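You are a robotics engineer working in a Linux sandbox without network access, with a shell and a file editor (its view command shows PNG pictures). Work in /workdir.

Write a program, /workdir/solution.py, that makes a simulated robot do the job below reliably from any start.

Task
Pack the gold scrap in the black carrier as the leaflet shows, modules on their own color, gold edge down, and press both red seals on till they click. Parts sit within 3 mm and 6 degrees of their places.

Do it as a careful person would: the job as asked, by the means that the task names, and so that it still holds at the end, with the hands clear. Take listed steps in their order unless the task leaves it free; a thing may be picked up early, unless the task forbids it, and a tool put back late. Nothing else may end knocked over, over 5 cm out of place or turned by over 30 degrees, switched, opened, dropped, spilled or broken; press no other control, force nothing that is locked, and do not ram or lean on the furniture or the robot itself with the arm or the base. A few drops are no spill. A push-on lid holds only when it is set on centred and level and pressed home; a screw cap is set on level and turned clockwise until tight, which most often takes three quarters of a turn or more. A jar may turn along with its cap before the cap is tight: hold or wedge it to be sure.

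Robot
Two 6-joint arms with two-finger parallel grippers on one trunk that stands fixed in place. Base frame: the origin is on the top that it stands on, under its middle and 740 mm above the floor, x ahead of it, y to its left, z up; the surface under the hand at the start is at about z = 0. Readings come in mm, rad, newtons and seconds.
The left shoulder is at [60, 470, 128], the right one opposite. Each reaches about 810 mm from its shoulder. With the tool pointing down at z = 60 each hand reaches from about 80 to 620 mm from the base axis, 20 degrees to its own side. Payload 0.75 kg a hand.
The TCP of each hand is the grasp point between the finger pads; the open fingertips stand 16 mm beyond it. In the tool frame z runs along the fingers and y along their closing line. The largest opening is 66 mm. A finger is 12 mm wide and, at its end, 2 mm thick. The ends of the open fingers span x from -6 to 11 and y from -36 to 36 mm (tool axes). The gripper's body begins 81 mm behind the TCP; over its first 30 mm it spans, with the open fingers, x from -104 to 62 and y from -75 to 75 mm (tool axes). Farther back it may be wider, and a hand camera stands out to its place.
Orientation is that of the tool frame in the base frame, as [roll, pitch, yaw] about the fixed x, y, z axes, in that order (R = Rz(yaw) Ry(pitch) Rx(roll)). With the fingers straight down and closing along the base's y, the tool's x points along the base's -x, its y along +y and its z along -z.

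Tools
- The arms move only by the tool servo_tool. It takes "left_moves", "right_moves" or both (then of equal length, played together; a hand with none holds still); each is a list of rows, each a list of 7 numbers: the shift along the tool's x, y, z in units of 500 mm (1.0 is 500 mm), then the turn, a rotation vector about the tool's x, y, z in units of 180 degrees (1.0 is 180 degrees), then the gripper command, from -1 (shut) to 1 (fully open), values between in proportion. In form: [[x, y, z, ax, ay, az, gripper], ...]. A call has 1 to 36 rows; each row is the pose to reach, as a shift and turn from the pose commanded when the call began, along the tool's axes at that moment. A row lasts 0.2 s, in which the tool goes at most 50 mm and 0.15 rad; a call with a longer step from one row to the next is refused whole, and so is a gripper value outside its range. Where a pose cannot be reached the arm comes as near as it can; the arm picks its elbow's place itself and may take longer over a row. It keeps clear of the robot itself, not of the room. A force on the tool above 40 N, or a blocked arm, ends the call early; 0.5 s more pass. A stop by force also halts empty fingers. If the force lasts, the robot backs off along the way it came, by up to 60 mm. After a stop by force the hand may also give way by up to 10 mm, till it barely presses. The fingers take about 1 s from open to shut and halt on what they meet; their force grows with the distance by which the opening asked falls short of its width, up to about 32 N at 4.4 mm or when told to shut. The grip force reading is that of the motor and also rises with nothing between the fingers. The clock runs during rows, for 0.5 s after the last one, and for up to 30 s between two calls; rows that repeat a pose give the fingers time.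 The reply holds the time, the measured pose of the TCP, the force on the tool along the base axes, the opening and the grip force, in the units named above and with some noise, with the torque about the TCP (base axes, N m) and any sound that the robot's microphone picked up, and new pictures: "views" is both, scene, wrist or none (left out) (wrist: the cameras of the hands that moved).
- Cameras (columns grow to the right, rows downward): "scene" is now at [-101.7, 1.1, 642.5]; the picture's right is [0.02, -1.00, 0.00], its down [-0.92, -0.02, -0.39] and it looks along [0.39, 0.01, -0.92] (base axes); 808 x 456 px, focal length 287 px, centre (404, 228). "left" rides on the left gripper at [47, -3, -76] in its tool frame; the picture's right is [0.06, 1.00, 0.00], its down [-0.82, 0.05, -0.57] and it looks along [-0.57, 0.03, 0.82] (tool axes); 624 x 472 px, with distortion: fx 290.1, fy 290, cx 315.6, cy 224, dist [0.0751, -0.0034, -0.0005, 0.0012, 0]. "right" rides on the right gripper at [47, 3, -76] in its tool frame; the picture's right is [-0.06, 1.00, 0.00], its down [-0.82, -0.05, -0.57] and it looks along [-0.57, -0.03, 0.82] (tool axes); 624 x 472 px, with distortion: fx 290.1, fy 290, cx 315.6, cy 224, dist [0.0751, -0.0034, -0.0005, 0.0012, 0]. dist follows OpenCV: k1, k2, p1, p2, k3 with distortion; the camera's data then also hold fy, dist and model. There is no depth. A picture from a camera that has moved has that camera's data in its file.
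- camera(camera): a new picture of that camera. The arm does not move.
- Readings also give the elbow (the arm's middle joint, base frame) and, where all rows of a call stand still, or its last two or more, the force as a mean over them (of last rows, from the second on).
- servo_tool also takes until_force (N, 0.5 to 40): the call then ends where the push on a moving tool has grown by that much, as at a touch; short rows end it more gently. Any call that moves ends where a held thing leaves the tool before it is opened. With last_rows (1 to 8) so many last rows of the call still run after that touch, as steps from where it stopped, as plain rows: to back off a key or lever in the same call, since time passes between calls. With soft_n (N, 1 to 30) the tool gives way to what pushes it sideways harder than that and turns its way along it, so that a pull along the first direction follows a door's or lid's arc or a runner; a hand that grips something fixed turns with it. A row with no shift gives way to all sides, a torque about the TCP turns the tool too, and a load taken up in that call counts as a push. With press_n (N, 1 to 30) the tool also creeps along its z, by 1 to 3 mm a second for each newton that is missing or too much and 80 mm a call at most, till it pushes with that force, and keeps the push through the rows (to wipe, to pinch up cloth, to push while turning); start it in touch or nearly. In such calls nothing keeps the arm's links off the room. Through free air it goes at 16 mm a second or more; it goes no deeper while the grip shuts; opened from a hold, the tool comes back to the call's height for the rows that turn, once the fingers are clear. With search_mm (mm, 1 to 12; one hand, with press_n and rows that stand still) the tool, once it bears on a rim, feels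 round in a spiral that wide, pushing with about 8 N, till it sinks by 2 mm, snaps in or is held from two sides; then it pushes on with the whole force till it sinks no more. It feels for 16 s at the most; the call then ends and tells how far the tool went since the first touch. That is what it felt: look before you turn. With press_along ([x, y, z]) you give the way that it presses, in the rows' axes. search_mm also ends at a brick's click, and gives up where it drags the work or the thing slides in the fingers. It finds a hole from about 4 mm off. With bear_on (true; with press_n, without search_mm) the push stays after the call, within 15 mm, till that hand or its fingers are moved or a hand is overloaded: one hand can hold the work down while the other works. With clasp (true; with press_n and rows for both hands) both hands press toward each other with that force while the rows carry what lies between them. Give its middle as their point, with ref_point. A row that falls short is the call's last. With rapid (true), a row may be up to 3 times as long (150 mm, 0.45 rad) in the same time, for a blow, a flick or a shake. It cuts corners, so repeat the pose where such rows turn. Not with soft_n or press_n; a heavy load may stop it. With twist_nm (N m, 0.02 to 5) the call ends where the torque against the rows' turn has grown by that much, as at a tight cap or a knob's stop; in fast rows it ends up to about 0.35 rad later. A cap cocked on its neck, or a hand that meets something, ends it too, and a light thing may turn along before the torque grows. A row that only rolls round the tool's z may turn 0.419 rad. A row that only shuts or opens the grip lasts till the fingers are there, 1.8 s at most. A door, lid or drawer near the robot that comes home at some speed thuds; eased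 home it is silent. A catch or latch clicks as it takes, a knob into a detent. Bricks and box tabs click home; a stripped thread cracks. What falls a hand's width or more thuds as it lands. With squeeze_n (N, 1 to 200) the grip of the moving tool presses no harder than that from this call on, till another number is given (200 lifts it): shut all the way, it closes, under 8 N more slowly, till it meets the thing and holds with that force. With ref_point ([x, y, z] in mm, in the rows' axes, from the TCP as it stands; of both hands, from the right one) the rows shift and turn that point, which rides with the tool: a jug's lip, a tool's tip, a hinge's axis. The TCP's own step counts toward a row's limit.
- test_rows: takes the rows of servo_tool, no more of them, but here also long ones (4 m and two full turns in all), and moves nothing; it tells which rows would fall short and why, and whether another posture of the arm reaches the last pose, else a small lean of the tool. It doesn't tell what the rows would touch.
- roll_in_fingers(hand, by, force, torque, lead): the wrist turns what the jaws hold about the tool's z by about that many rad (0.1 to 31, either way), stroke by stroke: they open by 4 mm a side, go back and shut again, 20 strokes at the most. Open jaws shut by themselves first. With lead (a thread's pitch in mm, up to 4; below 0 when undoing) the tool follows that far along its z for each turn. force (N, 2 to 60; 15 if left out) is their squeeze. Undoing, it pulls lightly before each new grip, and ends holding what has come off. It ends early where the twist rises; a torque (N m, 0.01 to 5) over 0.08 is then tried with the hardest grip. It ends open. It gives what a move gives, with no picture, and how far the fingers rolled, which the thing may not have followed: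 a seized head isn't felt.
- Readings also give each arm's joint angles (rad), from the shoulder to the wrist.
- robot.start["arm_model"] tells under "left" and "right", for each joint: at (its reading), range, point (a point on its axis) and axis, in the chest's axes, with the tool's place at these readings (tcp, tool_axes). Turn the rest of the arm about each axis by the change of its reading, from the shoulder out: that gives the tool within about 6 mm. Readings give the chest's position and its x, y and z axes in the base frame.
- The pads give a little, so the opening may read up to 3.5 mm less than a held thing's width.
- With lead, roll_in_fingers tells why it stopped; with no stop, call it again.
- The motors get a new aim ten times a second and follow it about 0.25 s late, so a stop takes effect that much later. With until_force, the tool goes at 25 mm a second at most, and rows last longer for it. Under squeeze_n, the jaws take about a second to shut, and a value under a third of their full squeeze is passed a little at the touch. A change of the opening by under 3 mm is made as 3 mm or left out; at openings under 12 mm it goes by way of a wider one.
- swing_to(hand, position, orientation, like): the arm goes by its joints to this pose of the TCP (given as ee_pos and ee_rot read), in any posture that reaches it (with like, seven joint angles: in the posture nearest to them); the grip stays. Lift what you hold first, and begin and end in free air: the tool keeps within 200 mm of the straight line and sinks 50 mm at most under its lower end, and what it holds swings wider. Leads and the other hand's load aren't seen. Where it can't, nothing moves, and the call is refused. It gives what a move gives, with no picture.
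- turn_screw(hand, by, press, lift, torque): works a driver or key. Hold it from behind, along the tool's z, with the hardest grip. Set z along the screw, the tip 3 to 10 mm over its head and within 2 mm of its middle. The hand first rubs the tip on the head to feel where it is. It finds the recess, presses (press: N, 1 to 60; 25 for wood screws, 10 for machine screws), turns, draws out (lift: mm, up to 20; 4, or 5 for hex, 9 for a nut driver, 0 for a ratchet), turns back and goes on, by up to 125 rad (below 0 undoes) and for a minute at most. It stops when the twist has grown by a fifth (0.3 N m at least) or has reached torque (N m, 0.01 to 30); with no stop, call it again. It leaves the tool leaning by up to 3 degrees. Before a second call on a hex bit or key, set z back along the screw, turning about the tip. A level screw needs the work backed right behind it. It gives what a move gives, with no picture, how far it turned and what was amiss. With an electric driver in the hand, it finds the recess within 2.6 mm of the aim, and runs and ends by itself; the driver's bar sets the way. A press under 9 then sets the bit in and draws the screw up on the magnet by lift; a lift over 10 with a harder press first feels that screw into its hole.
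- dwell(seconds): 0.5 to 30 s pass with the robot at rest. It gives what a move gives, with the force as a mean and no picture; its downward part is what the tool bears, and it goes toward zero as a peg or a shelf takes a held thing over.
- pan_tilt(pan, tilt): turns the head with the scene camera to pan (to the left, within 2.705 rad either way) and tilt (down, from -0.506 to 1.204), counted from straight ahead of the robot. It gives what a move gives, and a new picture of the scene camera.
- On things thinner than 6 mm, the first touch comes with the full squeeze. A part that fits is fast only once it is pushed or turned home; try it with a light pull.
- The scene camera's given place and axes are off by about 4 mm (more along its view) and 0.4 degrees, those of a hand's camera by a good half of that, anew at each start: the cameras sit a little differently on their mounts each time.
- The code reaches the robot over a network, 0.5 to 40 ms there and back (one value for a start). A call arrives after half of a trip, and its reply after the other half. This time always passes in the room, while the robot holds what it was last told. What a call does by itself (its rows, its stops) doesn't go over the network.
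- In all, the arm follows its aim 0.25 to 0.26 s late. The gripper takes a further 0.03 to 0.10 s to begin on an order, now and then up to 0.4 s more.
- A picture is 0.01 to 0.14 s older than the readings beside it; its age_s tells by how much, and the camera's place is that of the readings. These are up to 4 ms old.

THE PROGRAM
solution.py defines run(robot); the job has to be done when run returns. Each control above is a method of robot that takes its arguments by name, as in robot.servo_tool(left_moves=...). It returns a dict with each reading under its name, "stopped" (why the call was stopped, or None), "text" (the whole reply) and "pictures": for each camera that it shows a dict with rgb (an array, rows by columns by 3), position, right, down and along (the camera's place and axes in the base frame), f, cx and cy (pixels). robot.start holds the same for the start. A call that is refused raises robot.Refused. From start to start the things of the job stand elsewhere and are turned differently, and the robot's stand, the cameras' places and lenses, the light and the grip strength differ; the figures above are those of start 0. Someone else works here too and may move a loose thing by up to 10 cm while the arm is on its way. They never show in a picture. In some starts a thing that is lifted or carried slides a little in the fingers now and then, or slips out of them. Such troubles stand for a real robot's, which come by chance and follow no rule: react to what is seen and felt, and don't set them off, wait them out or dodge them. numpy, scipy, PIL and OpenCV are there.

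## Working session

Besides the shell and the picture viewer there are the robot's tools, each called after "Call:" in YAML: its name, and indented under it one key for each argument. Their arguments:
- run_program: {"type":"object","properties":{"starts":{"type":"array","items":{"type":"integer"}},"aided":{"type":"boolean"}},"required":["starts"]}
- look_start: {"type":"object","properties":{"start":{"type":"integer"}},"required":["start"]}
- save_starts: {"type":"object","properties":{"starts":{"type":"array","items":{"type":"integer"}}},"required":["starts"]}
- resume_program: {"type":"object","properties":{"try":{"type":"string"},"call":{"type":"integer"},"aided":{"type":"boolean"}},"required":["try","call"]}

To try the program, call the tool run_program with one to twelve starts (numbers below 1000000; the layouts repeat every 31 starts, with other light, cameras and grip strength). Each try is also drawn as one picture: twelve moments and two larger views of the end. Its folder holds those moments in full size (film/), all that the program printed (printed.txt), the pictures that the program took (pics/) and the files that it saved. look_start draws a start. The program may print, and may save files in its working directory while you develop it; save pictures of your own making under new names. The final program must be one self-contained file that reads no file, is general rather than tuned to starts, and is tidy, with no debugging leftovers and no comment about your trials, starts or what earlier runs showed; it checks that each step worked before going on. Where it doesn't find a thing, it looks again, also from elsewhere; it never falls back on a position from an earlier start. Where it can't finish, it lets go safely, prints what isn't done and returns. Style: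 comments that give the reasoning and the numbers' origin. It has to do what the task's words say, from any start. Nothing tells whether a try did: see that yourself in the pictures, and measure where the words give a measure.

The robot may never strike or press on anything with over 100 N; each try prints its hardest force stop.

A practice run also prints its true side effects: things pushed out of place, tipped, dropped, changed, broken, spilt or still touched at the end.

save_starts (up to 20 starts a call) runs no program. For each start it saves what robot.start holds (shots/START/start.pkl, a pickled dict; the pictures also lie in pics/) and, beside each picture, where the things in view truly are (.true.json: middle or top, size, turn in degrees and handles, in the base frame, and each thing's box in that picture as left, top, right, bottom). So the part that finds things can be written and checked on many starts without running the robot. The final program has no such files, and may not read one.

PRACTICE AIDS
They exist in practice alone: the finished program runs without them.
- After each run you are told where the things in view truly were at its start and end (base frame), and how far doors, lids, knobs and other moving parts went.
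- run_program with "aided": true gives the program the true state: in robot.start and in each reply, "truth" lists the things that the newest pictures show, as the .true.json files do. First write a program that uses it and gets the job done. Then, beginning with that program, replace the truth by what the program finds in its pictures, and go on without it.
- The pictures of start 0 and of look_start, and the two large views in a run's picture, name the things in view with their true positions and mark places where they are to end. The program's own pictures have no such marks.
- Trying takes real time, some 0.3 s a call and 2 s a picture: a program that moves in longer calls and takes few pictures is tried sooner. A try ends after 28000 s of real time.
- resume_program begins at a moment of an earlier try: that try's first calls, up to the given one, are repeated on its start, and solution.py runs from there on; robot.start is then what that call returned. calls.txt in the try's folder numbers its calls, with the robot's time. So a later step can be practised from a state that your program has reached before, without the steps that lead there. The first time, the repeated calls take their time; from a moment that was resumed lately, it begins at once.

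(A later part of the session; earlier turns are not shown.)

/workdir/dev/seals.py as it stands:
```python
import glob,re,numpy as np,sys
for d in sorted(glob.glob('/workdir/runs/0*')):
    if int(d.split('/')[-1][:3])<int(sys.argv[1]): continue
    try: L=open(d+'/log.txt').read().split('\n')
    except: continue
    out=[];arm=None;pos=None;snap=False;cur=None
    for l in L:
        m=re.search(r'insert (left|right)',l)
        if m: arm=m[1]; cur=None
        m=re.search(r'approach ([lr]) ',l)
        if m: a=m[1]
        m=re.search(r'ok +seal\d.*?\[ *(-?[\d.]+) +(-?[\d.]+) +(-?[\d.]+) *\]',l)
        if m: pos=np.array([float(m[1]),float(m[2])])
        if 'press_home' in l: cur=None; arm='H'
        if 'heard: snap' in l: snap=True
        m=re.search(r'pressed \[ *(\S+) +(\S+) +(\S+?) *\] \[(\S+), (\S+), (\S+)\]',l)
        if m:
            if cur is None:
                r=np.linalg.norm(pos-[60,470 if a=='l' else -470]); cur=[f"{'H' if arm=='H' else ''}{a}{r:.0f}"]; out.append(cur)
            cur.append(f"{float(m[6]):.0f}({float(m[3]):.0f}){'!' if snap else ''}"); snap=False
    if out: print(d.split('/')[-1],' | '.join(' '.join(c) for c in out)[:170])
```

```bash
cd /workdir && cat src/s7_job.py
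```

```text
# ----------------------------------------------------------------------------
# The job
# ----------------------------------------------------------------------------
# The leaflet's steps: what goes where, in the carrier's frame.
STEPS = ([(MODULES[i // 3], shift(x, 0, FLOOR) @ turn(2, np.pi / 2)) for i, x in enumerate(SLOT_X)]
         + [(kind, shift(PAD_X[kind], y, PAD_TOP)) for kind in PAD_X for y in (-PAD_Y, PAD_Y)]
         + [("bar", shift(BAR_X, 0, FLOOR + MODULE_HEIGHT)), ("lid", shift(z=FLOOR))]
         + [("seal", shift(x, 0, SEAL_SEAT)) for x in (-STUD_X, STUD_X)])
# How far above its seat each kind first meets the carrier.
ENTRY = {"green module": SLOT_TOP - FLOOR, "blue module": SLOT_TOP - FLOOR,
         "large chip": GUIDE_TOP - PAD_TOP, "small chip": GUIDE_TOP - PAD_TOP,
         "bar": POST_TOP - FLOOR - MODULE_HEIGHT, "lid": STUD_TOP - FLOOR, "seal": STUD_TOP - SEAL_SEAT}
# Below this height a part is in its guides, and drops the rest of the way when it is let go.
GUIDED = {kind: (0.75 if kind in MODULES else 0.6) * height for kind, height in ENTRY.items()}
# A part counts as down when no corner seems higher than this: the cameras tell heights to 1 or 2 mm,
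# and a part that has missed its seat rests at its ENTRY.
DOWN_BY = {"green module": 8, "blue module": 8, "large chip": 3, "small chip": 3, "bar": 3.5, "lid": 7, "seal": 6.5}
# A load's pose in the tool frame: the pads fix all but sliding and pivoting between them.
IN_GRIP = np.array([1.5, 0.3, 1.5, 0.006, 0.03, 0.004])
SLID = np.array([4, 0.2, 4, 0.004, 0.02, 0.004])
JOSTLED = np.array([1.5, 1.5, 0, 0, 0, 0.01])               # the carrier is loose and yields to any push
LET_GO = np.array([1.5, 1.5, 2, 0.04, 0.04, 0.03])
# Seals take 5 to about 25 N.  The joints' friction adds to the force read, and at 40 N the robot backs off.
SEAL_FORCES, FORCE_LIMIT = range(8, 33, 4), 32
TRIES = 12


def footprint(thing):
    x, y, z, half_x, half_y, half_z = thing.shape.boxes[0]
    if thing.kind == "seal":
        half_x = half_y = 0
    return np.c_[rectangle(x, y, half_x, half_y), np.full(4, z - half_z)]


def slid(load):
    """The doubt in a load's pose once it has touched something.  A round seal pivots most easily."""
    axis = EYE[1, :3] * (0.35 if load.kind == "seal" else 0.1)
    return np.vstack([np.diag(SLID), np.r_[np.cross(axis, load.local()[:3, 3] - TIP), axis]])


class Packer:
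    def __init__(self, robot):
        self.cell = Cell(robot)
        self.kalman, self.watchers, self.steps = self.cell.kalman, [], list(STEPS)
        self.setbacks = 0       # troubles since the last pick

    # -- exact positioning ----------------------------------------------------
    def home_in(self, arm, target, points, tolerance, observe, away=UP):
        """Approach again and again until these tool points are within tolerance of their place."""
        def miss():
            off = apply(arm.world(), points) - apply(target(), points)
            along = off @ away
            return max(norm(off - np.outer(along, away)).max() / tolerance, abs(along).max() / 2.5)

        first = shift(*(7 * away)) @ target()       # the first may miss by 6 mm any way
        arm.approach(first, away)
        arm.learn(first, 1.0)
        observe()
        short = []
        for attempt in range(14):
            arm.approach(target(), away)
            arm.learn(target(), 0.6 if attempt < 2 else 0.4)
            off = gap(arm.world(), target())[:3]
            short.append(off @ away > 4)        # twice what it scatters by
            if attempt and (norm(off) > 10 or all(short[-2:])):
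                break                   # something is in the way
            allowed = 1 + max(0, attempt - 3) / 8
            if miss() < allowed:        # the readings alone show when to go round again
                observe()
                if miss() < 1.2 * allowed:
                    return
        raise Trouble(f"the {arm.side} hand does not settle where it should")

    def sight(self, arm, thing):
        """See the thing where it is expected.  One in the other hand is there for sure, however poorly it shows."""
        held = isinstance(thing.parent, Arm)
        doubt = slid(thing) if held else STANDING if thing.kind in MODULES else PUSHED
        if not self.cell.track(self.cell.look(arm), thing, doubt, 0.3 if thing.kind in MODULES else 0.5) and not held:
            thing.lost = True
            raise Trouble(f"the {thing.kind} is not where it was")

    def check_grip(self, arm):
        thing = arm.held
        if arm.width < max(1.2, arm.grasp.width - 5):               # the pads give by up to 3.5 mm
            thing.put(thing.world(), ASKEW)
            thing.lost, arm.held = True, None
            raise Trouble(f"the {thing.kind} has slipped out")

    def check_load(self, arm, view):
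        """See how the load sits in the fingers now."""
        self.check_grip(arm)
        self.kalman.loosen(arm.held.block, slid(arm.held) / 20)
        self.cell.track(view, arm.held, slid(arm.held), 0.35)
        arm.grasp.T = inv(arm.held.local())

    def check_own_load(self, arm):
        self.check_grip(arm)
        if not arm.grasp.on_rim:
            self.check_load(arm, self.cell.look(arm))

    # -- taking and leaving ---------------------------------------------------
    def take(self, arm, thing, grasp, away):
        """From a first look at a distance to closed fingers."""
        def target(height):
            return shift(*(height * away)) @ thing.world() @ grasp.T

        arm.opening = OPEN
        thing.shunned.append((arm, target(0)))
        self.cell.make_room(arm, target(0))
        self.cell.travel(arm, target(HOVER))
        self.sight(arm, thing)
        arm.grip(grasp.opening)
        tips = TIP + np.array([[0, -1, 0], [0, 1, 0]]) * grasp.opening / 2
        self.home_in(arm, lambda: target(6), tips, 1.8, lambda: None, away)
        # A module that lies flat is caught only by fingertips that slide along its support.
        arm.follow(arm.glide(target(6), target(-2 if thing.kind in MODULES and not grasp.on_rim else 0)))
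        arm.grip(0)
        if not max(1.2, grasp.width - 5) < arm.width < grasp.width + 1.5:
            arm.grip(grasp.opening)
            arm.back_off(away, HOVER)
            thing.lost = thing.parent is None
            raise Trouble(f"the fingers missed the {thing.kind}")
        # Closing centres the thing and squares it to the pads; the rest stays as it was.
        in_hand = gap(inv(arm.world()) @ thing.world(), inv(grasp.T))
        thing.put(nudged(inv(grasp.T), in_hand * [1, 0, 1, 0, 1, 0]), IN_GRIP, arm)
        arm.held, arm.grasp = thing, copy.copy(grasp)
        thing.shunned.pop()

    def pick(self, arm, thing, grasp):
        closing = (thing.world() @ grasp.T)[:3, 1]
        self.take(arm, thing, grasp, unit(UP - closing * closing[2]))   # as upright as the pads' gap allows
        self.setbacks = 0
        arm.back_off(UP, HOVER)
        self.check_own_load(arm)

    def release(self, arm):
        arm.press_down(0)               # stop pressing first, or the hand would jump as it opens
        thing, T = arm.held, arm.held.world()
        arm.grip(arm.grasp.opening)
        arm.held = None
        thing.put(T, LET_GO)
        arm.back_off(UP, HOVER)
        arm.grip(OPEN)

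    def set_down(self, arm, spot):
        """Leave the load on a free spot of the table."""
        thing = arm.held
        self.cell.make_room(arm, spot @ inv(thing.local()))
        self.cell.travel(arm, raised(spot @ inv(thing.local()), HOVER))
        self.check_own_load(arm)
        T = spot @ inv(thing.local())
        self.home_in(arm, lambda: raised(T, 6), apply(thing.local(), footprint(thing)), 3, lambda: None)
        arm.follow(arm.glide(raised(T, 6), raised(T, -1)))
        self.release(arm)
        thing.put(spot, RESTING)
        self.sight(arm, thing)

    def lay_down(self, arm):
        """Leave the load, if there is one, on the table, however it may lie then."""
        thing = arm.held
        plan = thing and Planner(self.cell, thing).resting()
        if plan:
            self.set_down(arm, plan[3])
            thing.lost = True

    def hand_over(self, giver, meeting, grasp):
        thing, taker, given = giver.held, self.cell.other(giver), giver.grasp
        self.cell.park(taker)
        self.cell.travel(giver, meeting @ inv(thing.local()))
        self.check_own_load(giver)
        self.take(taker, thing, grasp, -(thing.world() @ grasp.T)[:3, 2])
        giver.held = None
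        giver.grip(given.opening)
        giver.back_off(-giver.world()[:3, 2], HOVER)
        giver.opening = OPEN
        self.cell.park(giver)
        self.check_own_load(taker)

    # -- seating --------------------------------------------------------------
    def post_watcher(self, arm, goal):
        """Bring the other hand's camera to where it sees the load at its goal from the side."""
        thing, other = arm.held, self.cell.other(arm)
        points = apply(goal, thing.shape.boxes[-2:, :3] if thing.kind == "lid" else thing.shape.boxes[:1, :3])
        self.watchers = []
        if thing.kind in (*CHIP_HALF, "seal"):      # their own hand's camera sees these best
            return
        for point in sorted(points, key=lambda point: norm(point - other.shoulder)):      # the lid: one of its tabs
            def cost(camera):
                ray = camera[:3, 3] - point
                facing = abs(unit(ray) @ goal[:3, 1]) if thing.kind in MODULES else 1
                return norm(ray) / 100 + 6 * (1 - facing) if facing > 0.55 else np.inf

            found = self.cell.viewpoint(point, (220, 270, 320, 370), [other], cost,
                                        arm.work_space(goal @ inv(thing.local())))
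            if found and self.cell.way(*found)[0] >= 0:
                other.opening = OPEN
                self.cell.travel(*found)
                self.watchers = [other]
                return

    def watch_carrier(self, eyes):
        """Pictures from these hands, in which the carrier must be where it was."""
        views = [self.cell.look(eye) for eye in eyes]
        seen = [self.cell.track(view, self.cell.carrier, PUSHED, 0.6) for view in views]
        if False in seen and True not in seen:
            self.cell.carrier.lost = True
            raise Trouble("the carrier is not where it was")
        return views

    def observe(self, arm):
        """Refine the carrier and the arm's load with both cameras."""
        eyes = self.watchers + [arm]
        self.check_grip(arm)
        for eye, view in zip(eyes, self.watch_carrier(eyes)):
            if eye is not arm or not arm.grasp.on_rim:
                self.check_load(arm, view)

    def misfit(self, thing, seat):
        """How far each corner of the thing is from its place."""
        return apply(thing.world(), footprint(thing)) - apply(self.cell.carrier.world() @ seat, footprint(thing))

    def way_in(self, arm, seat):
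        """The load's poses, in the carrier's frame, from just above its seat to a light push on it."""
        depth = ENTRY[arm.held.kind]
        if arm.held.kind not in MODULES:
            halt = [3] * (arm.held.kind == "seal")      # a seal that has missed its stud bears no push
            return [raised(seat, height) for height in [depth + 4] + halt + [-1]]
        # The slot's end walls have no lead-in and leave about 1 mm of play.  So the module dips by
        # 4 degrees, its lower corner goes in 3 mm short of the wall, and a slant brings that corner
        # against the wall before the other one, 9 mm higher, goes in.
        end = np.sign(arm.grasp.T[0, 3])
        dipped = shift(end * MODULE_HALF) @ turn(1, end * 4 * DEG) @ shift(-end * MODULE_HALF)
        slant = [seat @ shift(end * (0.45 * sunk - 2.2), 0, depth - sunk) @ dipped for sunk in (-4, 10)]
        return slant + [raised(seat, -4)]

    def lower(self, arm, seat):
        """Bring the load down into its seat.

        The hand scatters by about 1 mm, as much as the seats' play, and its joints' slack swallows any
        small correction.  So a load that lands on a rim is lifted and brought down anew.
        """
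        thing, carrier, way = arm.held, self.cell.carrier, self.way_in(arm, seat)

        def tool(T):
            return carrier.world() @ T @ inv(thing.local())

        self.cell.make_room(arm, tool(seat))
        self.cell.travel(arm, raised(tool(way[0]), 42))
        self.post_watcher(arm, carrier.world() @ seat)
        self.observe(arm)
        away = carrier.world()[:3, :3] @ unit(gap(way[0], way[1])[:3])
        fickle = thing.kind in (*MODULES, "seal")       # these pivot in the fingers when they miss
        self.home_in(arm, lambda: tool(way[0]), apply(thing.local(), footprint(thing)), 1.1 if fickle else 1.5,
                     lambda: self.observe(arm), away)

        def descend(a, b, anew):
            down = arm.glide(tool(a), tool(b))
            if anew:
                arm.approach(tool(a), away, down)
            else:
                arm.follow(down)
            self.kalman.loosen(carrier.block, JOSTLED)
            self.observe(arm)
            heights = self.misfit(thing, seat)[:, 2]
            height = heights.max() if b is way[-1] else heights.min()
            return height < GUIDED[thing.kind] or thing.kind == "seal" and self.cell.clicked

        for attempt in range(1 if fickle else 12):
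            if all(descend(a, b, attempt > 0) for a, b in zip(way, way[1:])):
                return
            miss = gap(carrier.world() @ seat, thing.world()) * [1, 1, 0, 0, 0, 1]
            if not fickle:
                arm.learn(nudged(thing.world(), miss) @ inv(thing.local()), 0.5)
            arm.back_off(UP, 30)
        raise Trouble(f"the {thing.kind} does not go down into its place")

    def press(self, arm):
        """Press on a seal, no harder than it takes to make it click."""
        for force in SEAL_FORCES:
            if not self.cell.clicked and norm(arm.reply[arm.side + "_force"]) < FORCE_LIMIT:
                arm.press_down(force)

    def insert(self, arm, seat):
        thing = arm.held
        self.lower(arm, seat)
        if thing.kind == "seal":
            self.press(arm)
        self.release(arm)
        self.kalman.loosen(self.cell.carrier.block, JOSTLED)
        thing.put(seat, LET_GO, self.cell.carrier)
        self.verify(thing, seat, self.watch_carrier(self.watchers + [arm]))

    def press_home(self, seal):
        """Press a seal that sits on its stud, but has not clicked, with shut fingertips."""
        _, arm, grasp = min(Planner(self.cell, seal).holds, key=lambda hold: hold[0], default=(None,) * 3)
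        if not arm:
            raise Trouble("no hand gets at the seal")

        # Leaning tips touch with one corner.  Off the seal's middle, it would cock the seal on its stud.
        corner = TIP - (4.8 * np.sign(round(grasp.T[2, 0], 1)), 0, 0)

        def above():    # that corner 7 mm over its top
            return seal.world() @ pose(grasp.T[:3, :3], (0, 0, SEAL_HEIGHT + 7)) @ shift(*-corner)

        arm.opening = OPEN
        self.cell.make_room(arm, above())
        self.cell.travel(arm, raised(above(), 45))
        self.sight(arm, seal)
        arm.grip(0)
        self.home_in(arm, above, corner[None], 1.2, lambda: None)
        arm.follow(arm.glide(above(), raised(above(), -9)))
        self.press(arm)
        arm.press_down(0)
        arm.back_off(UP, HOVER)
        if not self.cell.clicked:
            raise Trouble("the seal has not clicked")

    def in_place(self, thing, seat):
        """Whether the thing, as last seen, is down in this seat."""
        # The seats leave 1 mm of play, so a part that is down and near is within the task's 3 mm.
        near = (20, 6) if thing.kind in MODULES else 5      # where a module is along its length is hard to read

        def fits(T):
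            off = self.misfit(thing, T)
            aside = abs(off[:, :2] @ (self.cell.carrier.world() @ T)[:2, :2]).max(0)
            return off[:, 2].max() < DOWN_BY[thing.kind] and (aside < near).all()

        standing = not (thing.lost or isinstance(thing.parent, Arm)) and thing.world()[2, 2] > 0.9
        return standing and any(map(fits, turned_copies(thing.kind, seat)))

    def verify(self, thing, seat, views):
        """Tell from these pictures, or else from a new one, whether a part is down in its seat.

        Pulling at a part that sits right would do harm, so the fit is not let loose: the seated pose
        is weighed only against those with one end or both caught on the seat's rim.
        """
        cell, height = self.cell, ENTRY[thing.kind]
        tip, lean = np.arcsin(height / 2 / thing.shape.boxes[0, 3]), min(0.1, 3 / thing.shape.extent)
        doubt = np.array([1.5, 1.5, 2.5, lean, lean, 0.03])

        def support(T):
            thing.put(T, doubt, cell.carrier)
            fits = [Fit(self.kalman, view, thing, cell.things) for view in views]
            return sum(fit.evidence - fit.surprise / 10 for fit in fits) + 0.5 * (T is seat)

        perched = [raised(seat, height)] + [raised(seat, height / 2) @ turn(1, side * tip) for side in (-1, 1)]
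        for last in (False, True):
            thing.put(max([seat] + perched, key=support), doubt, cell.carrier)
            seen = any([cell.track(view, thing, None, 0.35) for view in views])
            if seen and self.in_place(thing, seat):
                thing.put(seat, LET_GO / 2, cell.carrier)
                return
            if not last:
                cameras = [view.world() for view in views]
                views = [cell.look_at(thing.centre(), 190 + thing.shape.extent / 2, unlike=cameras)]
                cell.track(views[0], cell.carrier, PUSHED, 0.6)
        thing.lost = not seen
        raise Trouble(f"the {thing.kind} does not sit right")

    # -- the steps ------------------------------------------------------------
    def fetch(self, thing, seat):
        """Get the thing into a hand that can seat it, if need be by way of the other hand or the table."""
        for _ in range(4):
            planner = Planner(self.cell, thing)
            goals = turned_copies(thing.kind, self.cell.carrier.world() @ seat)
            plan = direct = planner.direct(planner.holds, goals)
            if not direct or direct[0] > 7:     # awkward: a stretched arm, a steep lean or a tight squeeze
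                passing = thing.kind in MODULES or thing.kind == "bar" and thing.world()[2, 2] < 0.5
                detour = planner.handover(goals) if passing else planner.relay(goals)
                if detour and (not direct or detour[0] + 5 < direct[0]):
                    plan = detour
            plan = plan or planner.resting()
            if not plan:
                thing.lost = not isinstance(thing.parent, Arm)      # a new look may place it better
                break
            _, arm, grasp, *place = plan
            if not arm.held:
                self.pick(arm, thing, grasp)
            if plan is direct:
                return
            (self.hand_over if len(place) == 2 else self.set_down)(arm, *place)
        raise Trouble(f"no hand can bring the {thing.kind} to its place")

    def pack(self, thing, seat):
        cell = self.cell
        if isinstance(thing.parent, Arm) and self.setbacks >= 3:    # it may not sit in the fingers as it seems to
            self.lay_down(thing.parent)
        for lost in (t for t in (cell.carrier, thing) if t.lost):
            cell.find(lost, lost.centre())
        seats = turned_copies(thing.kind, seat)
        if self.in_place(thing, seat) or thing.kind == "seal" and cell.clicked:
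            self.verify(thing, min(seats, key=lambda T: norm(gap(cell.carrier.world() @ T, thing.world())[3:])), [])
        else:
            self.fetch(thing, seat)
            arm, planner = thing.parent, Planner(cell, thing)

            def cost(option):
                T = cell.carrier.world() @ option
                return reach_cost(arm, T @ arm.grasp.T) + planner.crowding(arm, T, arm.grasp)

            self.insert(arm, min(seats, key=cost))
        if thing.kind == "seal" and not cell.clicked:
            self.press_home(thing)
        thing.packed = True

    def regroup(self):
        """After a trouble: note what has been lost and get the hands clear of the things."""
        for arm in self.cell.arms:
            arm.lead = -SAG
            with contextlib.suppress(Trouble):
                if arm.world()[2, 3] < 75:
                    arm.back_off(UP, 50)
            try:
                if arm.held:
                    self.check_grip(arm)
            except Trouble as trouble:
                print(trouble)

    def persist(self, step, *arguments):
        """Try a step again and again, but do not keep running into something."""
        tries = TRIES
        while True:
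            try:
                return step(*arguments)
            except Trouble as trouble:
                print(trouble)
                self.setbacks += 1
                self.regroup()
                tries -= TRIES / 2 if isinstance(trouble, Collision) else 1
                if tries <= 0:
                    raise

    def work(self):
        cell = self.cell
        for arm in cell.arms:
            arm.swing(arm.park_pose())
            arm.parked = True
        self.persist(cell.survey_table)
        for arm in cell.arms:
            self.persist(cell.calibrate, arm)
        self.persist(cell.survey_rack)
        self.persist(cell.survey_chips)
        while self.steps:
            kind, seat = self.steps[0]
            goal = (cell.carrier.world() @ seat)[:3, 3]
            thing = min((t for t in cell.all(kind) if not t.packed), key=lambda t: (t.lost, norm(t.centre() - goal)))
            cell.clicked = False
            self.persist(self.pack, thing, seat)
            self.steps.pop(0)

    def finish(self):
        """Lay down whatever is still held and take the hands away."""
        for arm in self.cell.arms:
            with contextlib.suppress(Trouble):
                self.persist(self.lay_down, arm)
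        for arm in self.cell.arms:
            with contextlib.suppress(Trouble):
                self.cell.park(arm)


def run(robot):
    packer = Packer(robot)
    try:
        with contextlib.suppress(Trouble):      # each trouble has been printed as it came
            packer.work()
    finally:
        packer.finish()
        print("Not done: " + ", ".join(kind for kind, _ in packer.steps) if packer.steps else "Packed and sealed.")
```

```bash
cd /workdir && cat src/s4_arms.py src/s5_cell.py
```

```text
# ----------------------------------------------------------------------------
# The arms
# ----------------------------------------------------------------------------
JOINT_ERROR = np.full(6, 0.025)     # the readings are specified to be off by up to 6 degrees in all
PLAY = np.array([1.0, 1.0, 1.0, 0.004, 0.004, 0.004])       # flex and backlash, which vary with posture
MOUNT_ERROR = np.array([2, 2, 2, 0.003, 0.003, 0.003])
SAG = np.array([0, 0.012, 0.008, 0, 0, 0])                  # shoulder and elbow rest below their aim
# Friction lets each joint stop anywhere within some 4 to 10 mrad of its aim.  Swung out by
# more than twice that and brought back, it always comes from one side and stops repeatably.
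SWING = np.array([0.018, 0, 0, 0.025, 0.025, 0.03])
SLACK = np.array([0.004, 0.016, 0.013, 0, 0, 0])            # how far an aim must go back to reverse a joint
STIFFNESS = 1e3 * np.repeat([225, 65], 3)                   # N mm per rad: torque read against a joint's lag
ROW_SHIFT, ROW_TURN, ROWS = 40.0, 0.11, 18                  # well inside servo_tool's limits


class Trouble(Exception):
    """A step did not work; it may be tried again."""


class Collision(Trouble):
    """An arm has run into something."""


@functools.lru_cache(16)
def gripper_balls(width):
    """The gripper as balls (x, y, z, radius) in the tool frame; the radii include some leeway."""
    balls = [(x, y, -93, 24) for x in (-16, 16) for y in range(-60, 61, 20)]                 # rail
    balls += [(48, 0, -81, 21)]                                                              # camera
    balls += [(x, y, z, 24) for x, z in ((-60, -130), (-96, -121)) for y in (-17, 17)]       # bracket
    balls += [(0, 0, z, 50) for z in (-135, -170, -205)]                                     # wrist
    for height in (0, 3, 6, 10, 14, 19, 25, 32, 40, 50, 62, 76):   # the fingers taper to their tips
        half, thick, radius = min(5 + 0.4 * height, 29), min(2 + 0.435 * height, 26), 0.03 * height
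        balls += [(TIP[0] + x, side * (width / 2 + y), TIP[2] - height, radius) for side in (-1, 1)
                  for x in np.linspace(-half, half, 4 if height < 12 else 6) for y in (0, thick)]
    return np.array(balls, float)


def gripper_shape(width):
    """The gripper as boxes, for what it hides from the other hand's camera."""
    s = Shape()
    s.box(0, 0, 34, 76, -108, -78)
    s.box(0, 0, 45, 45, -200, -108)
    for low, high in zip((0, 6, 13, 22, 35, 53), (6, 13, 22, 35, 53, 94)):
        half, thick = min(5 + 0.4 * high, 29), min(2 + 0.435 * high, 26)
        for side in (-1, 1):
            s.box(TIP[0], side * (width + thick - 1) / 2, half, (thick + 1) / 2, TIP[2] - high, TIP[2] - low)
    return s


def moved_balls(T, balls):
    return np.c_[apply(T, balls[:, :3]), balls[:, 3]]


def arm_balls(shoulder, q):
    """Upper arm and forearm, which are about 70 mm thick."""
    upper = shift(*shoulder) @ turn(2, q[0]) @ turn(1, q[1])
    elbow = apply(upper, UPPER_ARM)
    wrist = apply(upper @ shift(*UPPER_ARM) @ turn(1, q[2]), [0, 0, FOREARM])
    return np.c_[np.vstack([np.linspace(shoulder, elbow, 6)[3:], np.linspace(elbow, wrist, 6)[1:]]), np.full(8, 52)]


def strain(q):
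    """How awkward a posture is: infinite beyond the joints' ranges, high with the arm stretched."""
    room = np.minimum(q - JOINT_MIN, JOINT_MAX - q)
    if room.min() < 0:
        return np.inf
    return (np.maximum(0, 1 - room / [0.2, 0.2, 0.6, 0.2, 0.2, 0.2]) ** 2) @ [2, 2, 6, 2, 2, 2]


class Arm:
    """One arm.  Poses are true ones; joint angles and aim are in terms of the readings."""

    def __init__(self, start, call, kalman, side):
        self.call, self.kalman, self.side = call, kalman, side
        self.shoulder = np.add(start["chest position"], start["arm_model"][side]["point"][1])
        self.offsets, self.play, self.mount_error = kalman.add(JOINT_ERROR), kalman.add(PLAY), kalman.add(MOUNT_ERROR)
        self.q = None
        self.read(start)
        self.aim = forward(self.shoulder, self.q)
        self.mount = inv(self.aim) @ camera_pose(start["pictures"][side])
        self.fingers = Thing(kalman, "fingers", EYE, FIXED, self)
        self.opening, self.lead, self.held, self.grasp = OPEN, -SAG, None, None
        self.parked = self.calibrated = False

    def read(self, reply):
        rot = Rotation.from_euler("xyz", reply[self.side + "_ee_rot"]).as_matrix()
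        self.locate(pose(rot, reply[self.side + "_ee_pos"]))
        self.width, self.reply = reply[self.side + "_width"], reply
        self.shape = gripper_shape(self.width)

    def locate(self, reading):
        q = inverse(self.shoulder, reading)
        if self.q is not None:
            self.kalman.forget(self.play, PLAY, 0.99 * np.exp(-norm(q - self.q) / 0.5))
        self.q = q

    def world(self, x=None):
        x = self.kalman.x if x is None else x
        return nudged(forward(self.shoulder, self.q + x[self.offsets]), x[self.play])

    def unknowns(self):
        return np.r_[self.offsets, self.play]

    def camera_mount(self, x=None):
        return self.mount @ nudged(EYE, (self.kalman.x if x is None else x)[self.mount_error])

    def joints(self, T):
        """What the joints read with the tool truly at T."""
        return inverse(self.shoulder, nudged(T, -self.kalman.x[self.play])) - self.kalman.x[self.offsets]

    def balls(self, q, gripper):
        true = q + self.kalman.x[self.offsets]
        return np.vstack([moved_balls(forward(self.shoulder, true), gripper), arm_balls(self.shoulder, true)])

    def work_space(self, T):
        """The room that the arm takes up as it works at T and above."""
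        return np.vstack([self.balls(self.joints(raised(T, height)), gripper_balls(OPEN)) for height in (0, 45, 90)])

    def send(self, aims):
        """One servo_tool call through these aims; returns what was amiss, if anything."""
        steps = [inv(self.aim) @ T for T in aims]
        rows = [[*(D[:3, 3] / 500), *(rotvec(D) / np.pi), 2 * self.opening / OPEN - 1] for D in steps]
        self.call("servo_tool", **{self.side + "_moves": np.array(rows).tolist()})
        self.aim, self.parked = aims[-1], False
        if self.reply["stopped"]:       # the robot then holds the place where it stands
            self.aim = forward(self.shoulder, self.q)
        return self.reply["stopped"] or "".join(re.findall(".* leant on .*", self.reply["text"]))

    def follow(self, path):
        """Move through these joint readings, in as many rows as it takes."""
        q, aims = inverse(self.shoulder, self.aim), []
        for goal in path:
            goal = np.clip(goal + self.lead, JOINT_MIN - 0.03, JOINT_MAX + 0.03)
            ends = [forward(self.shoulder, p) for p in np.linspace(q, goal, 5)]
            steps = np.array([gap(a, b) for a, b in zip(ends, ends[1:])])
            count = int(4 * max(norm(steps[:, :3]).max() / ROW_SHIFT, norm(steps[:, 3:]).max() / ROW_TURN)) + 1
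            aims += [forward(self.shoulder, p) for p in np.linspace(q, goal, count + 1)[1:]]
            q = goal
        for i in range(0, len(aims), ROWS):
            stopped = self.send(aims[i:i + ROWS])
            if stopped:
                trouble = Trouble if "left the tool" in stopped else Collision
                raise trouble(f"the {self.side} arm was stopped: {stopped}")

    def glide(self, start, goal, step=3.0):
        """The joint path along a straight line, in rows of step mm."""
        d = gap(goal, start)
        count = int(np.ceil(max(norm(d[:3]), 100 * norm(d[3:])) / step - 1e-6))
        return [self.joints(nudged(start, d * (i + 1) / count)) for i in range(count)]

    def grip(self, opening):
        self.opening = min(opening, OPEN)
        self.send([self.aim])

    def approach(self, T, away, onward=()):
        """Back off from T, swing every joint to one side, come in slowly and go on along a joint path."""
        far, near = self.joints(shift(*(40 * away)) @ T), shift(*(12 * away)) @ T
        back = [self.joints(shift(*(18 * away)) @ T)] if norm(gap(self.world(), T)[:3]) < 15 else []
        self.follow(back + [far, far + SWING, far + SWING, far, self.joints(near), self.joints(near)]
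                    + self.glide(near, T) + list(onward))

    def learn(self, T, gain):
        """Where the joints stop short of T this time, they will the next: lead them by as much."""
        self.lead = self.lead + gain * np.clip(self.joints(T) - self.q, -0.02, 0.02)

    def back_off(self, away, distance):
        """Leave in a straight line the way it came, taking up the joints' slack at once."""
        path = self.glide(self.world(), shift(*(distance * away)) @ self.world(), 10)
        slack = SLACK * np.clip((path[1] - self.q) / 0.01, -1, 1)
        self.follow([q + slack for q in path])

    def press_down(self, force):
        """Push straight down, with about this force, on what the hand touches.

        With an aim that simply lay lower, the soft arm would also push outward by a third of the force.
        So each joint is led by just the torque that the force puts on it.
        """
        def height(q):
            return apply(forward(self.shoulder, q), TIP)[2]

        levers = np.array([height(self.q + d) - height(self.q) for d in 1e-4 * np.eye(6)]) / 1e-4
        self.follow([self.q - force * levers / STIFFNESS] * 3)

    def joint_readings(self, q):
        """All seven joints as the robot counts them: the third is fixed, the left arm is mirrored."""
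        sign = -1 if self.side == "left" else 1
        return [sign * q[0], q[1], 0.0, q[2], sign * q[3], q[4], sign * q[5]]

    def park_pose(self):
        """Above the arm's own base, where it hides nothing on the table from the scene camera."""
        side = np.sign(self.shoulder[1])
        return shift(self.shoulder[0], self.shoulder[1], 260) @ turn(2, 0.3 * side) @ shift(190) @ DOWN

    def swing(self, T):
        angles = Rotation.from_matrix(T[:3, :3]).as_euler("xyz")
        self.call("swing_to", hand=self.side, position=T[:3, 3].tolist(), orientation=angles.tolist(),
                  like=np.array(self.joint_readings(inverse(self.shoulder, T))).tolist())
        self.aim = forward(self.shoulder, self.q) if self.reply["stopped"] else T


class Obstacles:
    """The table, the things' boxes and the robot's own parts."""

    def __init__(self, placed_boxes, balls=np.zeros((0, 4))):
        self.balls = balls
        self.rot = np.concatenate([np.tile(T[:3, :3], (len(boxes), 1, 1)) for T, boxes in placed_boxes])
        self.middle = np.vstack([apply(T, boxes[:, :3]) for T, boxes in placed_boxes])
        self.half = np.vstack([boxes[:, 3:] for _, boxes in placed_boxes])

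    def clearance(self, balls, enough=20.0):
        points, radii = balls[:, :3], balls[:, 3]
        least = min(enough, (points[:, 2] - radii).min())
        reach = np.einsum("nij,nj->ni", abs(self.rot), self.half) + enough
        near = (abs(points[:, None] - self.middle) < reach + radii[:, None, None]).all(2)
        i, n = near.nonzero()
        if len(i):
            out = abs(np.einsum("kij,ki->kj", self.rot[n], points[i] - self.middle[n])) - self.half[n]
            least = min(least, (norm(np.maximum(out, 0)) + np.minimum(out.max(1), 0) - radii[i]).min())
        if len(self.balls):
            least = min(least, ball_clearance(balls, self.balls))
        return least


def ball_clearance(a, b):
    return (cdist(a[:, :3], b[:, :3]) - a[:, 3:] - b[:, 3]).min()


# ----------------------------------------------------------------------------
# The work cell: what is where, and how to move among it
# ----------------------------------------------------------------------------
HEAD_ERROR = np.array([4, 4, 6, 0.008, 0.008, 0.008])       # 4 mm and 0.4 degrees, as specified
HEAD_TILT = 1.15                                            # shows the table from the trunk to its far edge
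STANDING = np.array([2, 2, 0.2, 0.008, 0.008, 0.02])         # a module can lean in its slot


class Cell:
    def __init__(self, robot):
        self.robot, self.kalman = robot, Filter()
        self.arms = [Arm(robot.start, self.call, self.kalman, side) for side in ("left", "right")]
        self.head_error = self.kalman.add(HEAD_ERROR)
        self.view_errors = [self.kalman.add(PLAY) for _ in range(5)]    # of the pictures of one hunt
        self.things, self.carrier, self.clicked = [], None, False
        stand = Shape()
        for half, top in ((54, 45), (40, 110), (32, 700)):      # the trunk: foot, joint and post
            stand.box(0, 0, half, half, 0, top)
        for arm in self.arms:
            stand.box(*arm.shoulder[:2], 100, 100, 0, 25)
            stand.box(*arm.shoulder[:2], 60, 60, 0, 170)
        self.fixtures = [(EYE, stand.boxes)]

    def call(self, control, **arguments):
        """Use one of the robot's controls.  Both arms are read each time: an idle one creeps by millimetres."""
        try:
            reply = getattr(self.robot, control)(**arguments)
        except self.robot.Refused as refusal:
            raise Trouble(f"the robot refuses: {refusal}") from refusal
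        for arm in self.arms:
            arm.read(reply)
        for sound in re.findall("snap|click|pop", " ".join(re.findall("heard.*", reply["text"]))):
            self.clicked = sound != "pop"       # a seal pops as it is pulled off
        return reply

    def other(self, arm):
        return self.arms[arm is self.arms[0]]

    def all(self, kind):
        return [t for t in self.things if t.kind == kind]

    def obstacles(self, without=(), beside=None):
        """Everything that is not in a hand; beside an arm, the other arm and its load as well."""
        placed = [(t.world(), t.shape.boxes) for t in self.things if t not in without
                  and (beside is None or t is not beside.held) and (t is self.carrier or not t.lost)]
        if beside is None:
            return Obstacles(self.fixtures + placed)
        other = self.other(beside)
        return Obstacles(self.fixtures + placed, other.balls(other.q, gripper_balls(other.width)))

    # -- moving ---------------------------------------------------------------
    def make_room(self, arm, T):
        """Send the other arm away if it is idle and stands near where this one is to work."""
        other = self.other(arm)
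        if not other.held and ball_clearance(arm.work_space(T), other.balls(other.q, gripper_balls(OPEN))) < 15:
            self.park(other)

    def way(self, arm, T):
        """The plainest way to T that keeps clear of everything: (mm to spare, joint path)."""
        gripper = gripper_balls(max(arm.width, arm.opening))
        if arm.held:
            load = apply(arm.held.local(), arm.held.shape.surface(arm.held.shape.extent / 14 + 3))
            gripper = np.vstack([gripper, np.c_[load, np.zeros(len(load))]])
        obstacles, start, goal = self.obstacles(beside=arm), arm.world(), arm.joints(T)

        def clearance(q):
            return obstacles.clearance(arm.balls(q, gripper))
< truncated lines 295-328 >
...lding=True)
            spare, path = self.way(arm, T)
        if spare < -12:
            raise Trouble(f"the {arm.side} arm has no free way")
        arm.follow(path + path[-1:] * 2)        # the last two rows let the arm come to rest

    def park(self, arm, yielding=False):
        if not arm.parked:
            self.travel(arm, arm.park_pose(), yielding)
            arm.swing(arm.park_pose())      # an absolute pose, so the aim is known exactly again
            arm.parked = True

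    # -- looking --------------------------------------------------------------
    def look(self, arm):
        picture = self.robot.camera(camera=arm.side)["pictures"][arm.side]
        arm.locate(camera_pose(picture) @ inv(arm.mount))
        view = View(picture, lambda x=None: arm.world(x) @ arm.camera_mount(x),
                    np.r_[arm.unknowns(), arm.mount_error], [self.other(arm)])
        if not arm.calibrated and arm.width > OPEN - 1:
            fit = Fit(self.kalman, view, arm.fingers, [])
            if fit.share > 0.6:
                self.kalman.accept(fit)
        view.mask_fingers(arm.camera_mount(), max(arm.width, 0))
        return view

    def overview(self, pan=0.0):
        """A picture from the head, with the hands out of the way."""
        for arm in self.arms:
            self.park(arm)
        picture = self.call("pan_tilt", pan=pan, tilt=HEAD_TILT)["pictures"]["scene"]
        given = camera_pose(picture)
        return View(picture, lambda x=None: given @ nudged(EYE, (self.kalman.x if x is None else x)[self.head_error]),
                    self.head_error)

    def viewpoint(self, point, distances, arms, cost, busy=None):
        """The cheapest (arm, pose) with the point in sight above the fingers; None if there is none."""
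        options, gripper = [], gripper_balls(OPEN)
        obstacles, screens = self.obstacles(), self.obstacles(without=[arm.held for arm in self.arms])
        for arm, distance in itertools.product(arms, distances):
            sight = shift(0.3 * distance - 47, 0, 76 - 0.95 * distance)     # 17 degrees off the tool's axis
            for heading, lean in itertools.product(np.arange(0, 360, 20) * DEG, np.array([0, 15, 30, 45]) * DEG):
                T = shift(*point) @ turn(2, heading) @ DOWN @ turn(1, -lean) @ sight
                q = arm.joints(T)
                options.append((strain(q) + 0.3 * norm(q - arm.q) + arm.parked + cost(T @ arm.mount), arm, T))
        for _, arm, T in sorted((o for o in options if o[0] < np.inf), key=lambda option: option[0]):
            balls, ray = arm.balls(arm.joints(T), gripper), np.linspace(apply(T, arm.mount[:3, 3]), point, 30)[:-8]
            if (obstacles.clearance(balls) >= 15 and screens.clearance(np.c_[ray, np.zeros(22)]) > 0
                    and (busy is None or ball_clearance(balls, busy) >= 20)):
                return arm, T
        return None

    def look_at(self, point, distance, arms=None, unlike=(), slant=0.0):
        """A picture of the point from about slant off the upright, and well away from these earlier camera poses."""
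        def cost(camera):
            ray = unit(camera[:3, 3] - point)
            apart = np.array([norm(unit(P[:3, 3] - point) - ray) for P in unlike])
            if (apart < 0.35).any() or any(norm(rotvec(inv(P) @ camera)) < 0.7 for P in unlike):
                return np.inf
            return 2 * abs(np.arccos(ray[2]) - slant) + 4 * slant * np.exp(-2 * apart ** 2).sum()

        found = self.viewpoint(point, [distance], arms or [arm for arm in self.arms if not arm.held], cost)
        if not found:
            raise Trouble("no hand camera can get a view of the place")
        arm, T = found
        if not self.other(arm).held:
            self.park(self.other(arm))
        arm.opening = OPEN
        self.travel(arm, T)
        return self.look(arm)

    def track(self, view, thing, doubt=PUSHED, enough=0.5, guess=None):
        """Refine a thing that may have moved by doubt: whether it was seen, or None if it is out of sight."""
        fit = Fit(self.kalman, view, thing, self.things)
        seen = fit.share > min(enough, 0.45)    # shadows swallow edges, and chance does not put them where expected
        if fit.share < 0.9 and doubt is not None:
            loosened, moved = self.refit(view, thing, doubt, guess)
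            if moved.evidence > fit.evidence + 0.15 * abs(fit.evidence) + 0.4 and moved.share > enough:
                self.kalman.P, fit, seen = loosened.P, moved, True
        if seen:
            self.kalman.accept(fit)
        return None if fit.expected < 12 else seen

    def refit(self, view, thing, doubt, guess):
        """The filter and the fit on the assumption that the thing has moved by about doubt."""
        loosened, aliases = Filter(self.kalman), []
        loosened.loosen(thing.block, doubt)
        if thing.kind in MODULES:
            facing = abs(unit(view.world()[:3, 3] - thing.centre()) @ thing.world()[:3, 1]) > 0.5
            if facing or not isinstance(thing.parent, Arm):     # edge on, the fingers hide a held one's end
                loosened.loosen(thing.block, np.r_[12 * thing.local()[:3, 0], 0, 0, 0][None])
            if facing:      # the row of packages also fits when it is shifted by one or two
                aliases = [shift(k * PITCH) for k in (-2, -1, 1, 2)]
        fits = [Fit(loosened, view, thing, self.things, guess)]
        T = view.world() @ fits[0].relative(fits[0].x)
        fits += [Fit(loosened, view, thing, self.things, T @ alias) for alias in aliases]
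        return loosened, max(fits, key=lambda fit: fit.evidence - fit.surprise / 10)

    def known(self, besides):
        return [t for t in self.things if besides not in (t, t.parent) and not t.lost]

    def candidates(self, view, thing):
        """Rough poses at which the thing may stand upright in a picture from the head."""
        shape, height = thing.shape, PEDESTAL_TOP * (thing.kind in CHIP_HALF)
        if thing in self.things and shape.extent > 100:     # moved by 10 cm at most
            yield align(view, shape, flattened(thing.world()), 125, 45)[1]
        reach, tried = max(8, 0.55 * shape.blob), []
        for seed in seeds(view, shape, height + shape.anchor[2], self.known(thing)):
            if len(tried) < 8 and all(norm(seed - earlier) > 0.7 * reach for earlier in tried):
                tried.append(seed)
                yield align(view, shape, shift(*(seed - shape.anchor)), reach, shape.period / 2)[1]

    def detect(self, view, thing, enough=0.55):
        """Seek an upright thing of this kind that is not yet accounted for, and place the thing there."""
        others = self.known(thing)
        alike = twins(thing, others)
        taken = Obstacles(self.fixtures + [(t.world(), t.shape.boxes) for t in others])
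        best, before, eye = (enough, None), (thing.base, thing.parent), view.world()[:3, 3]
        doubt = LEVEL if thing.kind in CHIP_HALF else RESTING
        for T in self.candidates(view.without(bodies(alike)), thing):
            trial = Filter(self.kalman)
            trial.forget(thing.block, doubt)
            thing.base, thing.parent = T, None
            fit = Fit(trial, view, thing, self.things)
            centre, X = thing.centre(fit.x), fit.relative(fit.x)
            twin = any(norm(np.cross(t.centre() - eye, unit(centre - eye))) < t.shape.boxes[0, 3:5].min() + 6
                       for t in alike)
            load = [(X @ t.local(), t.shape.boxes) for t in self.things if t.parent is thing]
            whole = len(view.outline(thing.shape, X, load, masked=False)[0])
            merit = min(fit.share, fit.hits / (0.6 * whole + 3))        # most of it must show
            if merit > best[0] and not twin and taken.clearance(np.array([[*centre[:2], max(centre[2], 1), 0]])) > 0.5:
                best = (merit, T)
            if best[0] > 0.85:
                break
        thing.base, thing.parent = before
        if best[1] is None:
            return False
        thing.put(best[1], doubt)
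        self.kalman.accept(Fit(self.kalman, view, thing, self.things))
        return True

    def seen_from_head(self, thing, near):
        return any(self.detect(self.overview(pan), thing) for pan in (0, 0.35 * np.sign(near[1] + 1e-6)))

    def views_round(self, spot, distance):
        """Pictures of spot(), from above and then from all sides, which stay valid when the arm moves on."""
        cameras = []
        for block in self.view_errors:
            view = self.look_at(spot(), distance, unlike=cameras, slant=0.7 * bool(cameras))
            if self.carrier and not self.carrier.lost:      # it tells where the camera really is
                self.track(view, self.carrier, PUSHED, 0.6)
            cameras.append(view.world())
            self.kalman.forget(block, PLAY)
            view.world = lambda x=None, T=cameras[-1], i=block: nudged(T, (self.kalman.x if x is None else x)[i])
            view.unknowns, view.hands = block, []
            yield view

    def hunt(self, thing, spot, hopeful):
        """Seek the thing round a spot; unless hopeful, only if the first picture shows some of its colour there."""
        middle = spot = np.r_[spot[:2], max(15, thing.shape.core[:, 2].mean())]
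        hunt, last = Hunt(thing, self.known(thing), middle, thing in self.things), thing.world()
        with contextlib.suppress(Trouble):      # some spots are out of the cameras' reach
            for count, view in enumerate(self.views_round(lambda: spot, 210 + thing.shape.extent / 2), 1):
                hunt.add(view)
                densest = hunt.densest()
                if densest is None and count == 1 and not hopeful:
                    break
                if densest is not None and thing.kind != "lid":     # the carrier is as black as the lid's handle
                    spot = densest
                if count >= 3 and hunt.conclude(self.kalman, last):
                    # At the edge of the pictures or of the grid, a thing is easily taken the wrong way round.
                    return norm((thing.centre() - middle)[:2]) < 100 or self.hunt(thing, thing.centre(), True)
        return False

    def spots(self, thing, near):
        """(spot, hopeful): where it was last, then where the head suspects it, then outward over the whole table."""
        if thing.kind == "lid" and self.seen_from_head(thing, near):
            yield thing.centre(), True
        if thing in self.things:
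            yield near, True
        known = self.known(thing)
        suspects = seeds(self.overview().without(bodies(twins(thing, known))), thing.shape, 18, known)[:12]
        yield from zip(sorted(suspects, key=lambda spot: norm((spot - near)[:2]) > 250), (True, False, False, False))
        grid = [np.array([x, y, 0.0]) for x in (110, 310, 510) for y in range(-500, 501, 200)]
        yield from ((spot, False) for spot in sorted(grid, key=lambda spot: norm(spot - near)))

    def find(self, thing, near):
        """Find a thing anew.  The carrier can only slide, and the head sees it well enough."""
        if not (self.seen_from_head(thing, near) if thing.kind == "carrier" else
                any(self.hunt(thing, *spot) for spot in self.spots(thing, near))):
            raise Trouble(f"the {thing.kind} is nowhere to be seen")
        thing.lost = False
        if thing not in self.things:
            self.things.append(thing)

    # -- the first survey -----------------------------------------------------
    def survey_table(self):
        view, missing = self.overview(), []
        counts = {"carrier": 1, "leaflet": 1, "rack": 1, "lid": 1, "bar": 1, "seal": 2, "large chip": 2}
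        for kind, count in counts.items():
            for _ in range(count - len(self.all(kind))):
                thing = Thing(self.kalman, kind, EYE)
                found = self.detect(view, thing, 0.45)
                (self.things if found else missing).append(thing)
        for thing in missing:
            if thing.kind != "leaflet":
                self.find(thing, TABLE_MIDDLE)
            elif self.seen_from_head(thing, TABLE_MIDDLE):      # it matters only as an obstacle
                self.things.append(thing)
        self.carrier = self.all("carrier")[0]

    def calibrate(self, arm):
        """Two views of the carrier tell most of what this arm's readings are off by."""
        seen = []
        for radius in (60, 20, 20, 20):
            view = self.look_at(self.carrier.world()[:3, 3], 300, [arm], seen)
            guess = align(view, self.carrier.shape, self.carrier.world(), radius, 10)[1]
            if self.track(view, self.carrier, PUSHED, 0.7, guess):
                seen.append(view.world())
            else:
                self.find(self.carrier, self.carrier.world()[:3, 3])
            if len(seen) == 2:
                arm.calibrated = True
                return
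        raise Trouble(f"the {arm.side} camera does not see the carrier")

    def survey_rack(self):
        rack, seen = self.all("rack")[0], []
        for _ in range(3):
            view = self.look_at(rack.world()[:3, 3], 220, unlike=seen)
            seen.append(view.world())
            self.track(view, rack, PUSHED, 0.3)
            for y in RACK_Y:
                T = rack.world() @ shift(0, y, RACK_FLOOR)
                if all(norm(t.world()[:3, 3] - T[:3, 3]) > 12 for t in self.things if t.kind in MODULES):
                    score, T, kind = max(((*align(view, SHAPES[kind], T, 8, 3), kind) for kind in MODULES),
                                         key=lambda option: option[0])
                    T = T @ shift(-(inv(rack.world()) @ T)[0, 3])       # it stands in the rack's middle
                    module = Thing(self.kalman, kind, T, STANDING)
                    if score > 0.25 and self.track(view, module, STANDING, 0.25):
                        self.things.append(module)
            if all(len(self.all(kind)) == 3 for kind in MODULES):
                break
        for kind in MODULES:    # one that is not in the rack is looked for when its turn comes
            for _ in range(3 - len(self.all(kind))):
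                self.things.append(Thing(self.kalman, kind, rack.world()))
                self.things[-1].lost = True
        self.things.remove(rack)
        self.fixtures.append((rack.world(), rack.shape.boxes))

    def survey_chips(self):
        """The head sees the small chips poorly, but they wait among the large ones."""
        for chip in self.all("large chip"):
            self.track(self.look_at(chip.centre(), 200), chip)
        while len(self.all("small chip")) < 2:
            self.find(Thing(self.kalman, "small chip", EYE), np.mean([t.centre() for t in self.all("large chip")], 0))
        for kind in CHIP_HALF:      # the foam blocks stay when the chips have left
            self.fixtures += [(shift(*t.world()[:2, 3]), np.array([[0, 0, 2, 40, 45, 2], [0, 0, 8, 11, 11, 7.5]]))
                              for t in self.all(kind)]
```

```bash
cd /workdir && python3 dev/seals.py 32; grep -h TROUBLE runs/032*/log.txt | cut -c1-100; for d in runs/032*; do tail -1 $d/log.txt | cut -c1-60; done; cat runs/032_start112/printed.txt | head; tail -5 runs/032_start112/calls.txt | cut -c1-200; ls runs/032_start112 | grep -v -E '^(ov|st)[0-9]'
```

```text
032_start112 l296 12(-1) 15(-0) 20(-0) 18(-1)! | r439 7(-1)!
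032_start113 l328 14(0) 17(-0) 20(-1)! | r480 13(-0) 18(-0) 20(-1)!
032_start114 l311 10(-0) 14(-1)! | r370 15(-0) 16(-1)!
032_start115 l362 14(-0) 16(-0) 22(-1)! | r375 12(0) 18(-1)!
032_start116 l442 14(-1) 16(-1)! | r324 12(-0) 18(-1)!
032_start117 l297 13(-1) 14(-1)!
032_start118 r519 13(-2) 15(-4)! | l549 12(-1)!
032_start119 l319 15(0) 16(-0) 22(-1)! | r378 13(-1)!
032_start120 l338 13(-0) 14(-0) 15(-1)! | r456 15(0) 18(-0) 20(-1)!
032_start121 l427 12(-0) 17(-0) 20(-1)! | r378 13(0) 18(-0) 18(-0) 19(-2) 23(-1)!
032_start122 l362 12(-0) 15(-0) 18(-1)! | r414 15(-0) 18(-0) 21(-1)!
032_start123 l390 11(-1) 16(-0) 21(-1)! | r333 10(-1)!
 639.1 #330 TROUBLE the right hand does not settle where it should
 498.6 #256 TROUBLE the right hand does not settle where it should
 550.5 #292 TROUBLE the blue module does not go down into its place
 593.6 #320 TROUBLE the right hand does not settle where it should
 880.5 #523 TROUBLE the seal does not go down into its place
 387.1 #182 TROUBLE the green module does not go down into its place
 418.0 #201 TROUBLE the green module does not go down into its place
 844.7 #475 TROUBLE the small chip does not go down into its place
 485.2 #258 TROUBLE the blue module does not go down into its place
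 240.2 #111 TROUBLE the green module does not go down into its place
1110.2 #629 END real 1450 cpu 175 rss 240 [('left', array([ 
1096.1 #623 END real 1420 cpu 150 rss 245 [('left', array([5
1035.7 #578 END real 1469 cpu 203 rss 244 [('left', array([-
1281.9 #742 END real 1656 cpu 203 rss 239 [('left', array([-
 832.1 #503 END real 1154 cpu 136 rss 248 [('left', array([-
1075.9 #621 END real 1435 cpu 160 rss 242 [('left', array([-
 912.8 #543 END real 1231 cpu 151 rss 239 [('left', array([-
1120.1 #645 END real 1489 cpu 172 rss 238 [('left', array([ 
 972.5 #572 END real 1233 cpu 142 rss 238 [('left', array([ 
 915.3 #543 END real 1249 cpu 148 rss 252 [('left', array([ 
 978.4 #572 END real 1298 cpu 153 rss 242 [('left', array([ 
 852.4 #525 END real 1152 cpu 138 rss 243 [('left', array([ 
Packed and sealed.
625 1103.0 s servo_tool
626 1103.8 s swing_to
627 1108.0 s servo_tool
628 1109.4 s servo_tool
629 1110.2 s swing_to
calls.txt
film
film.png
log.txt
pics
printed.txt
solution.py
```

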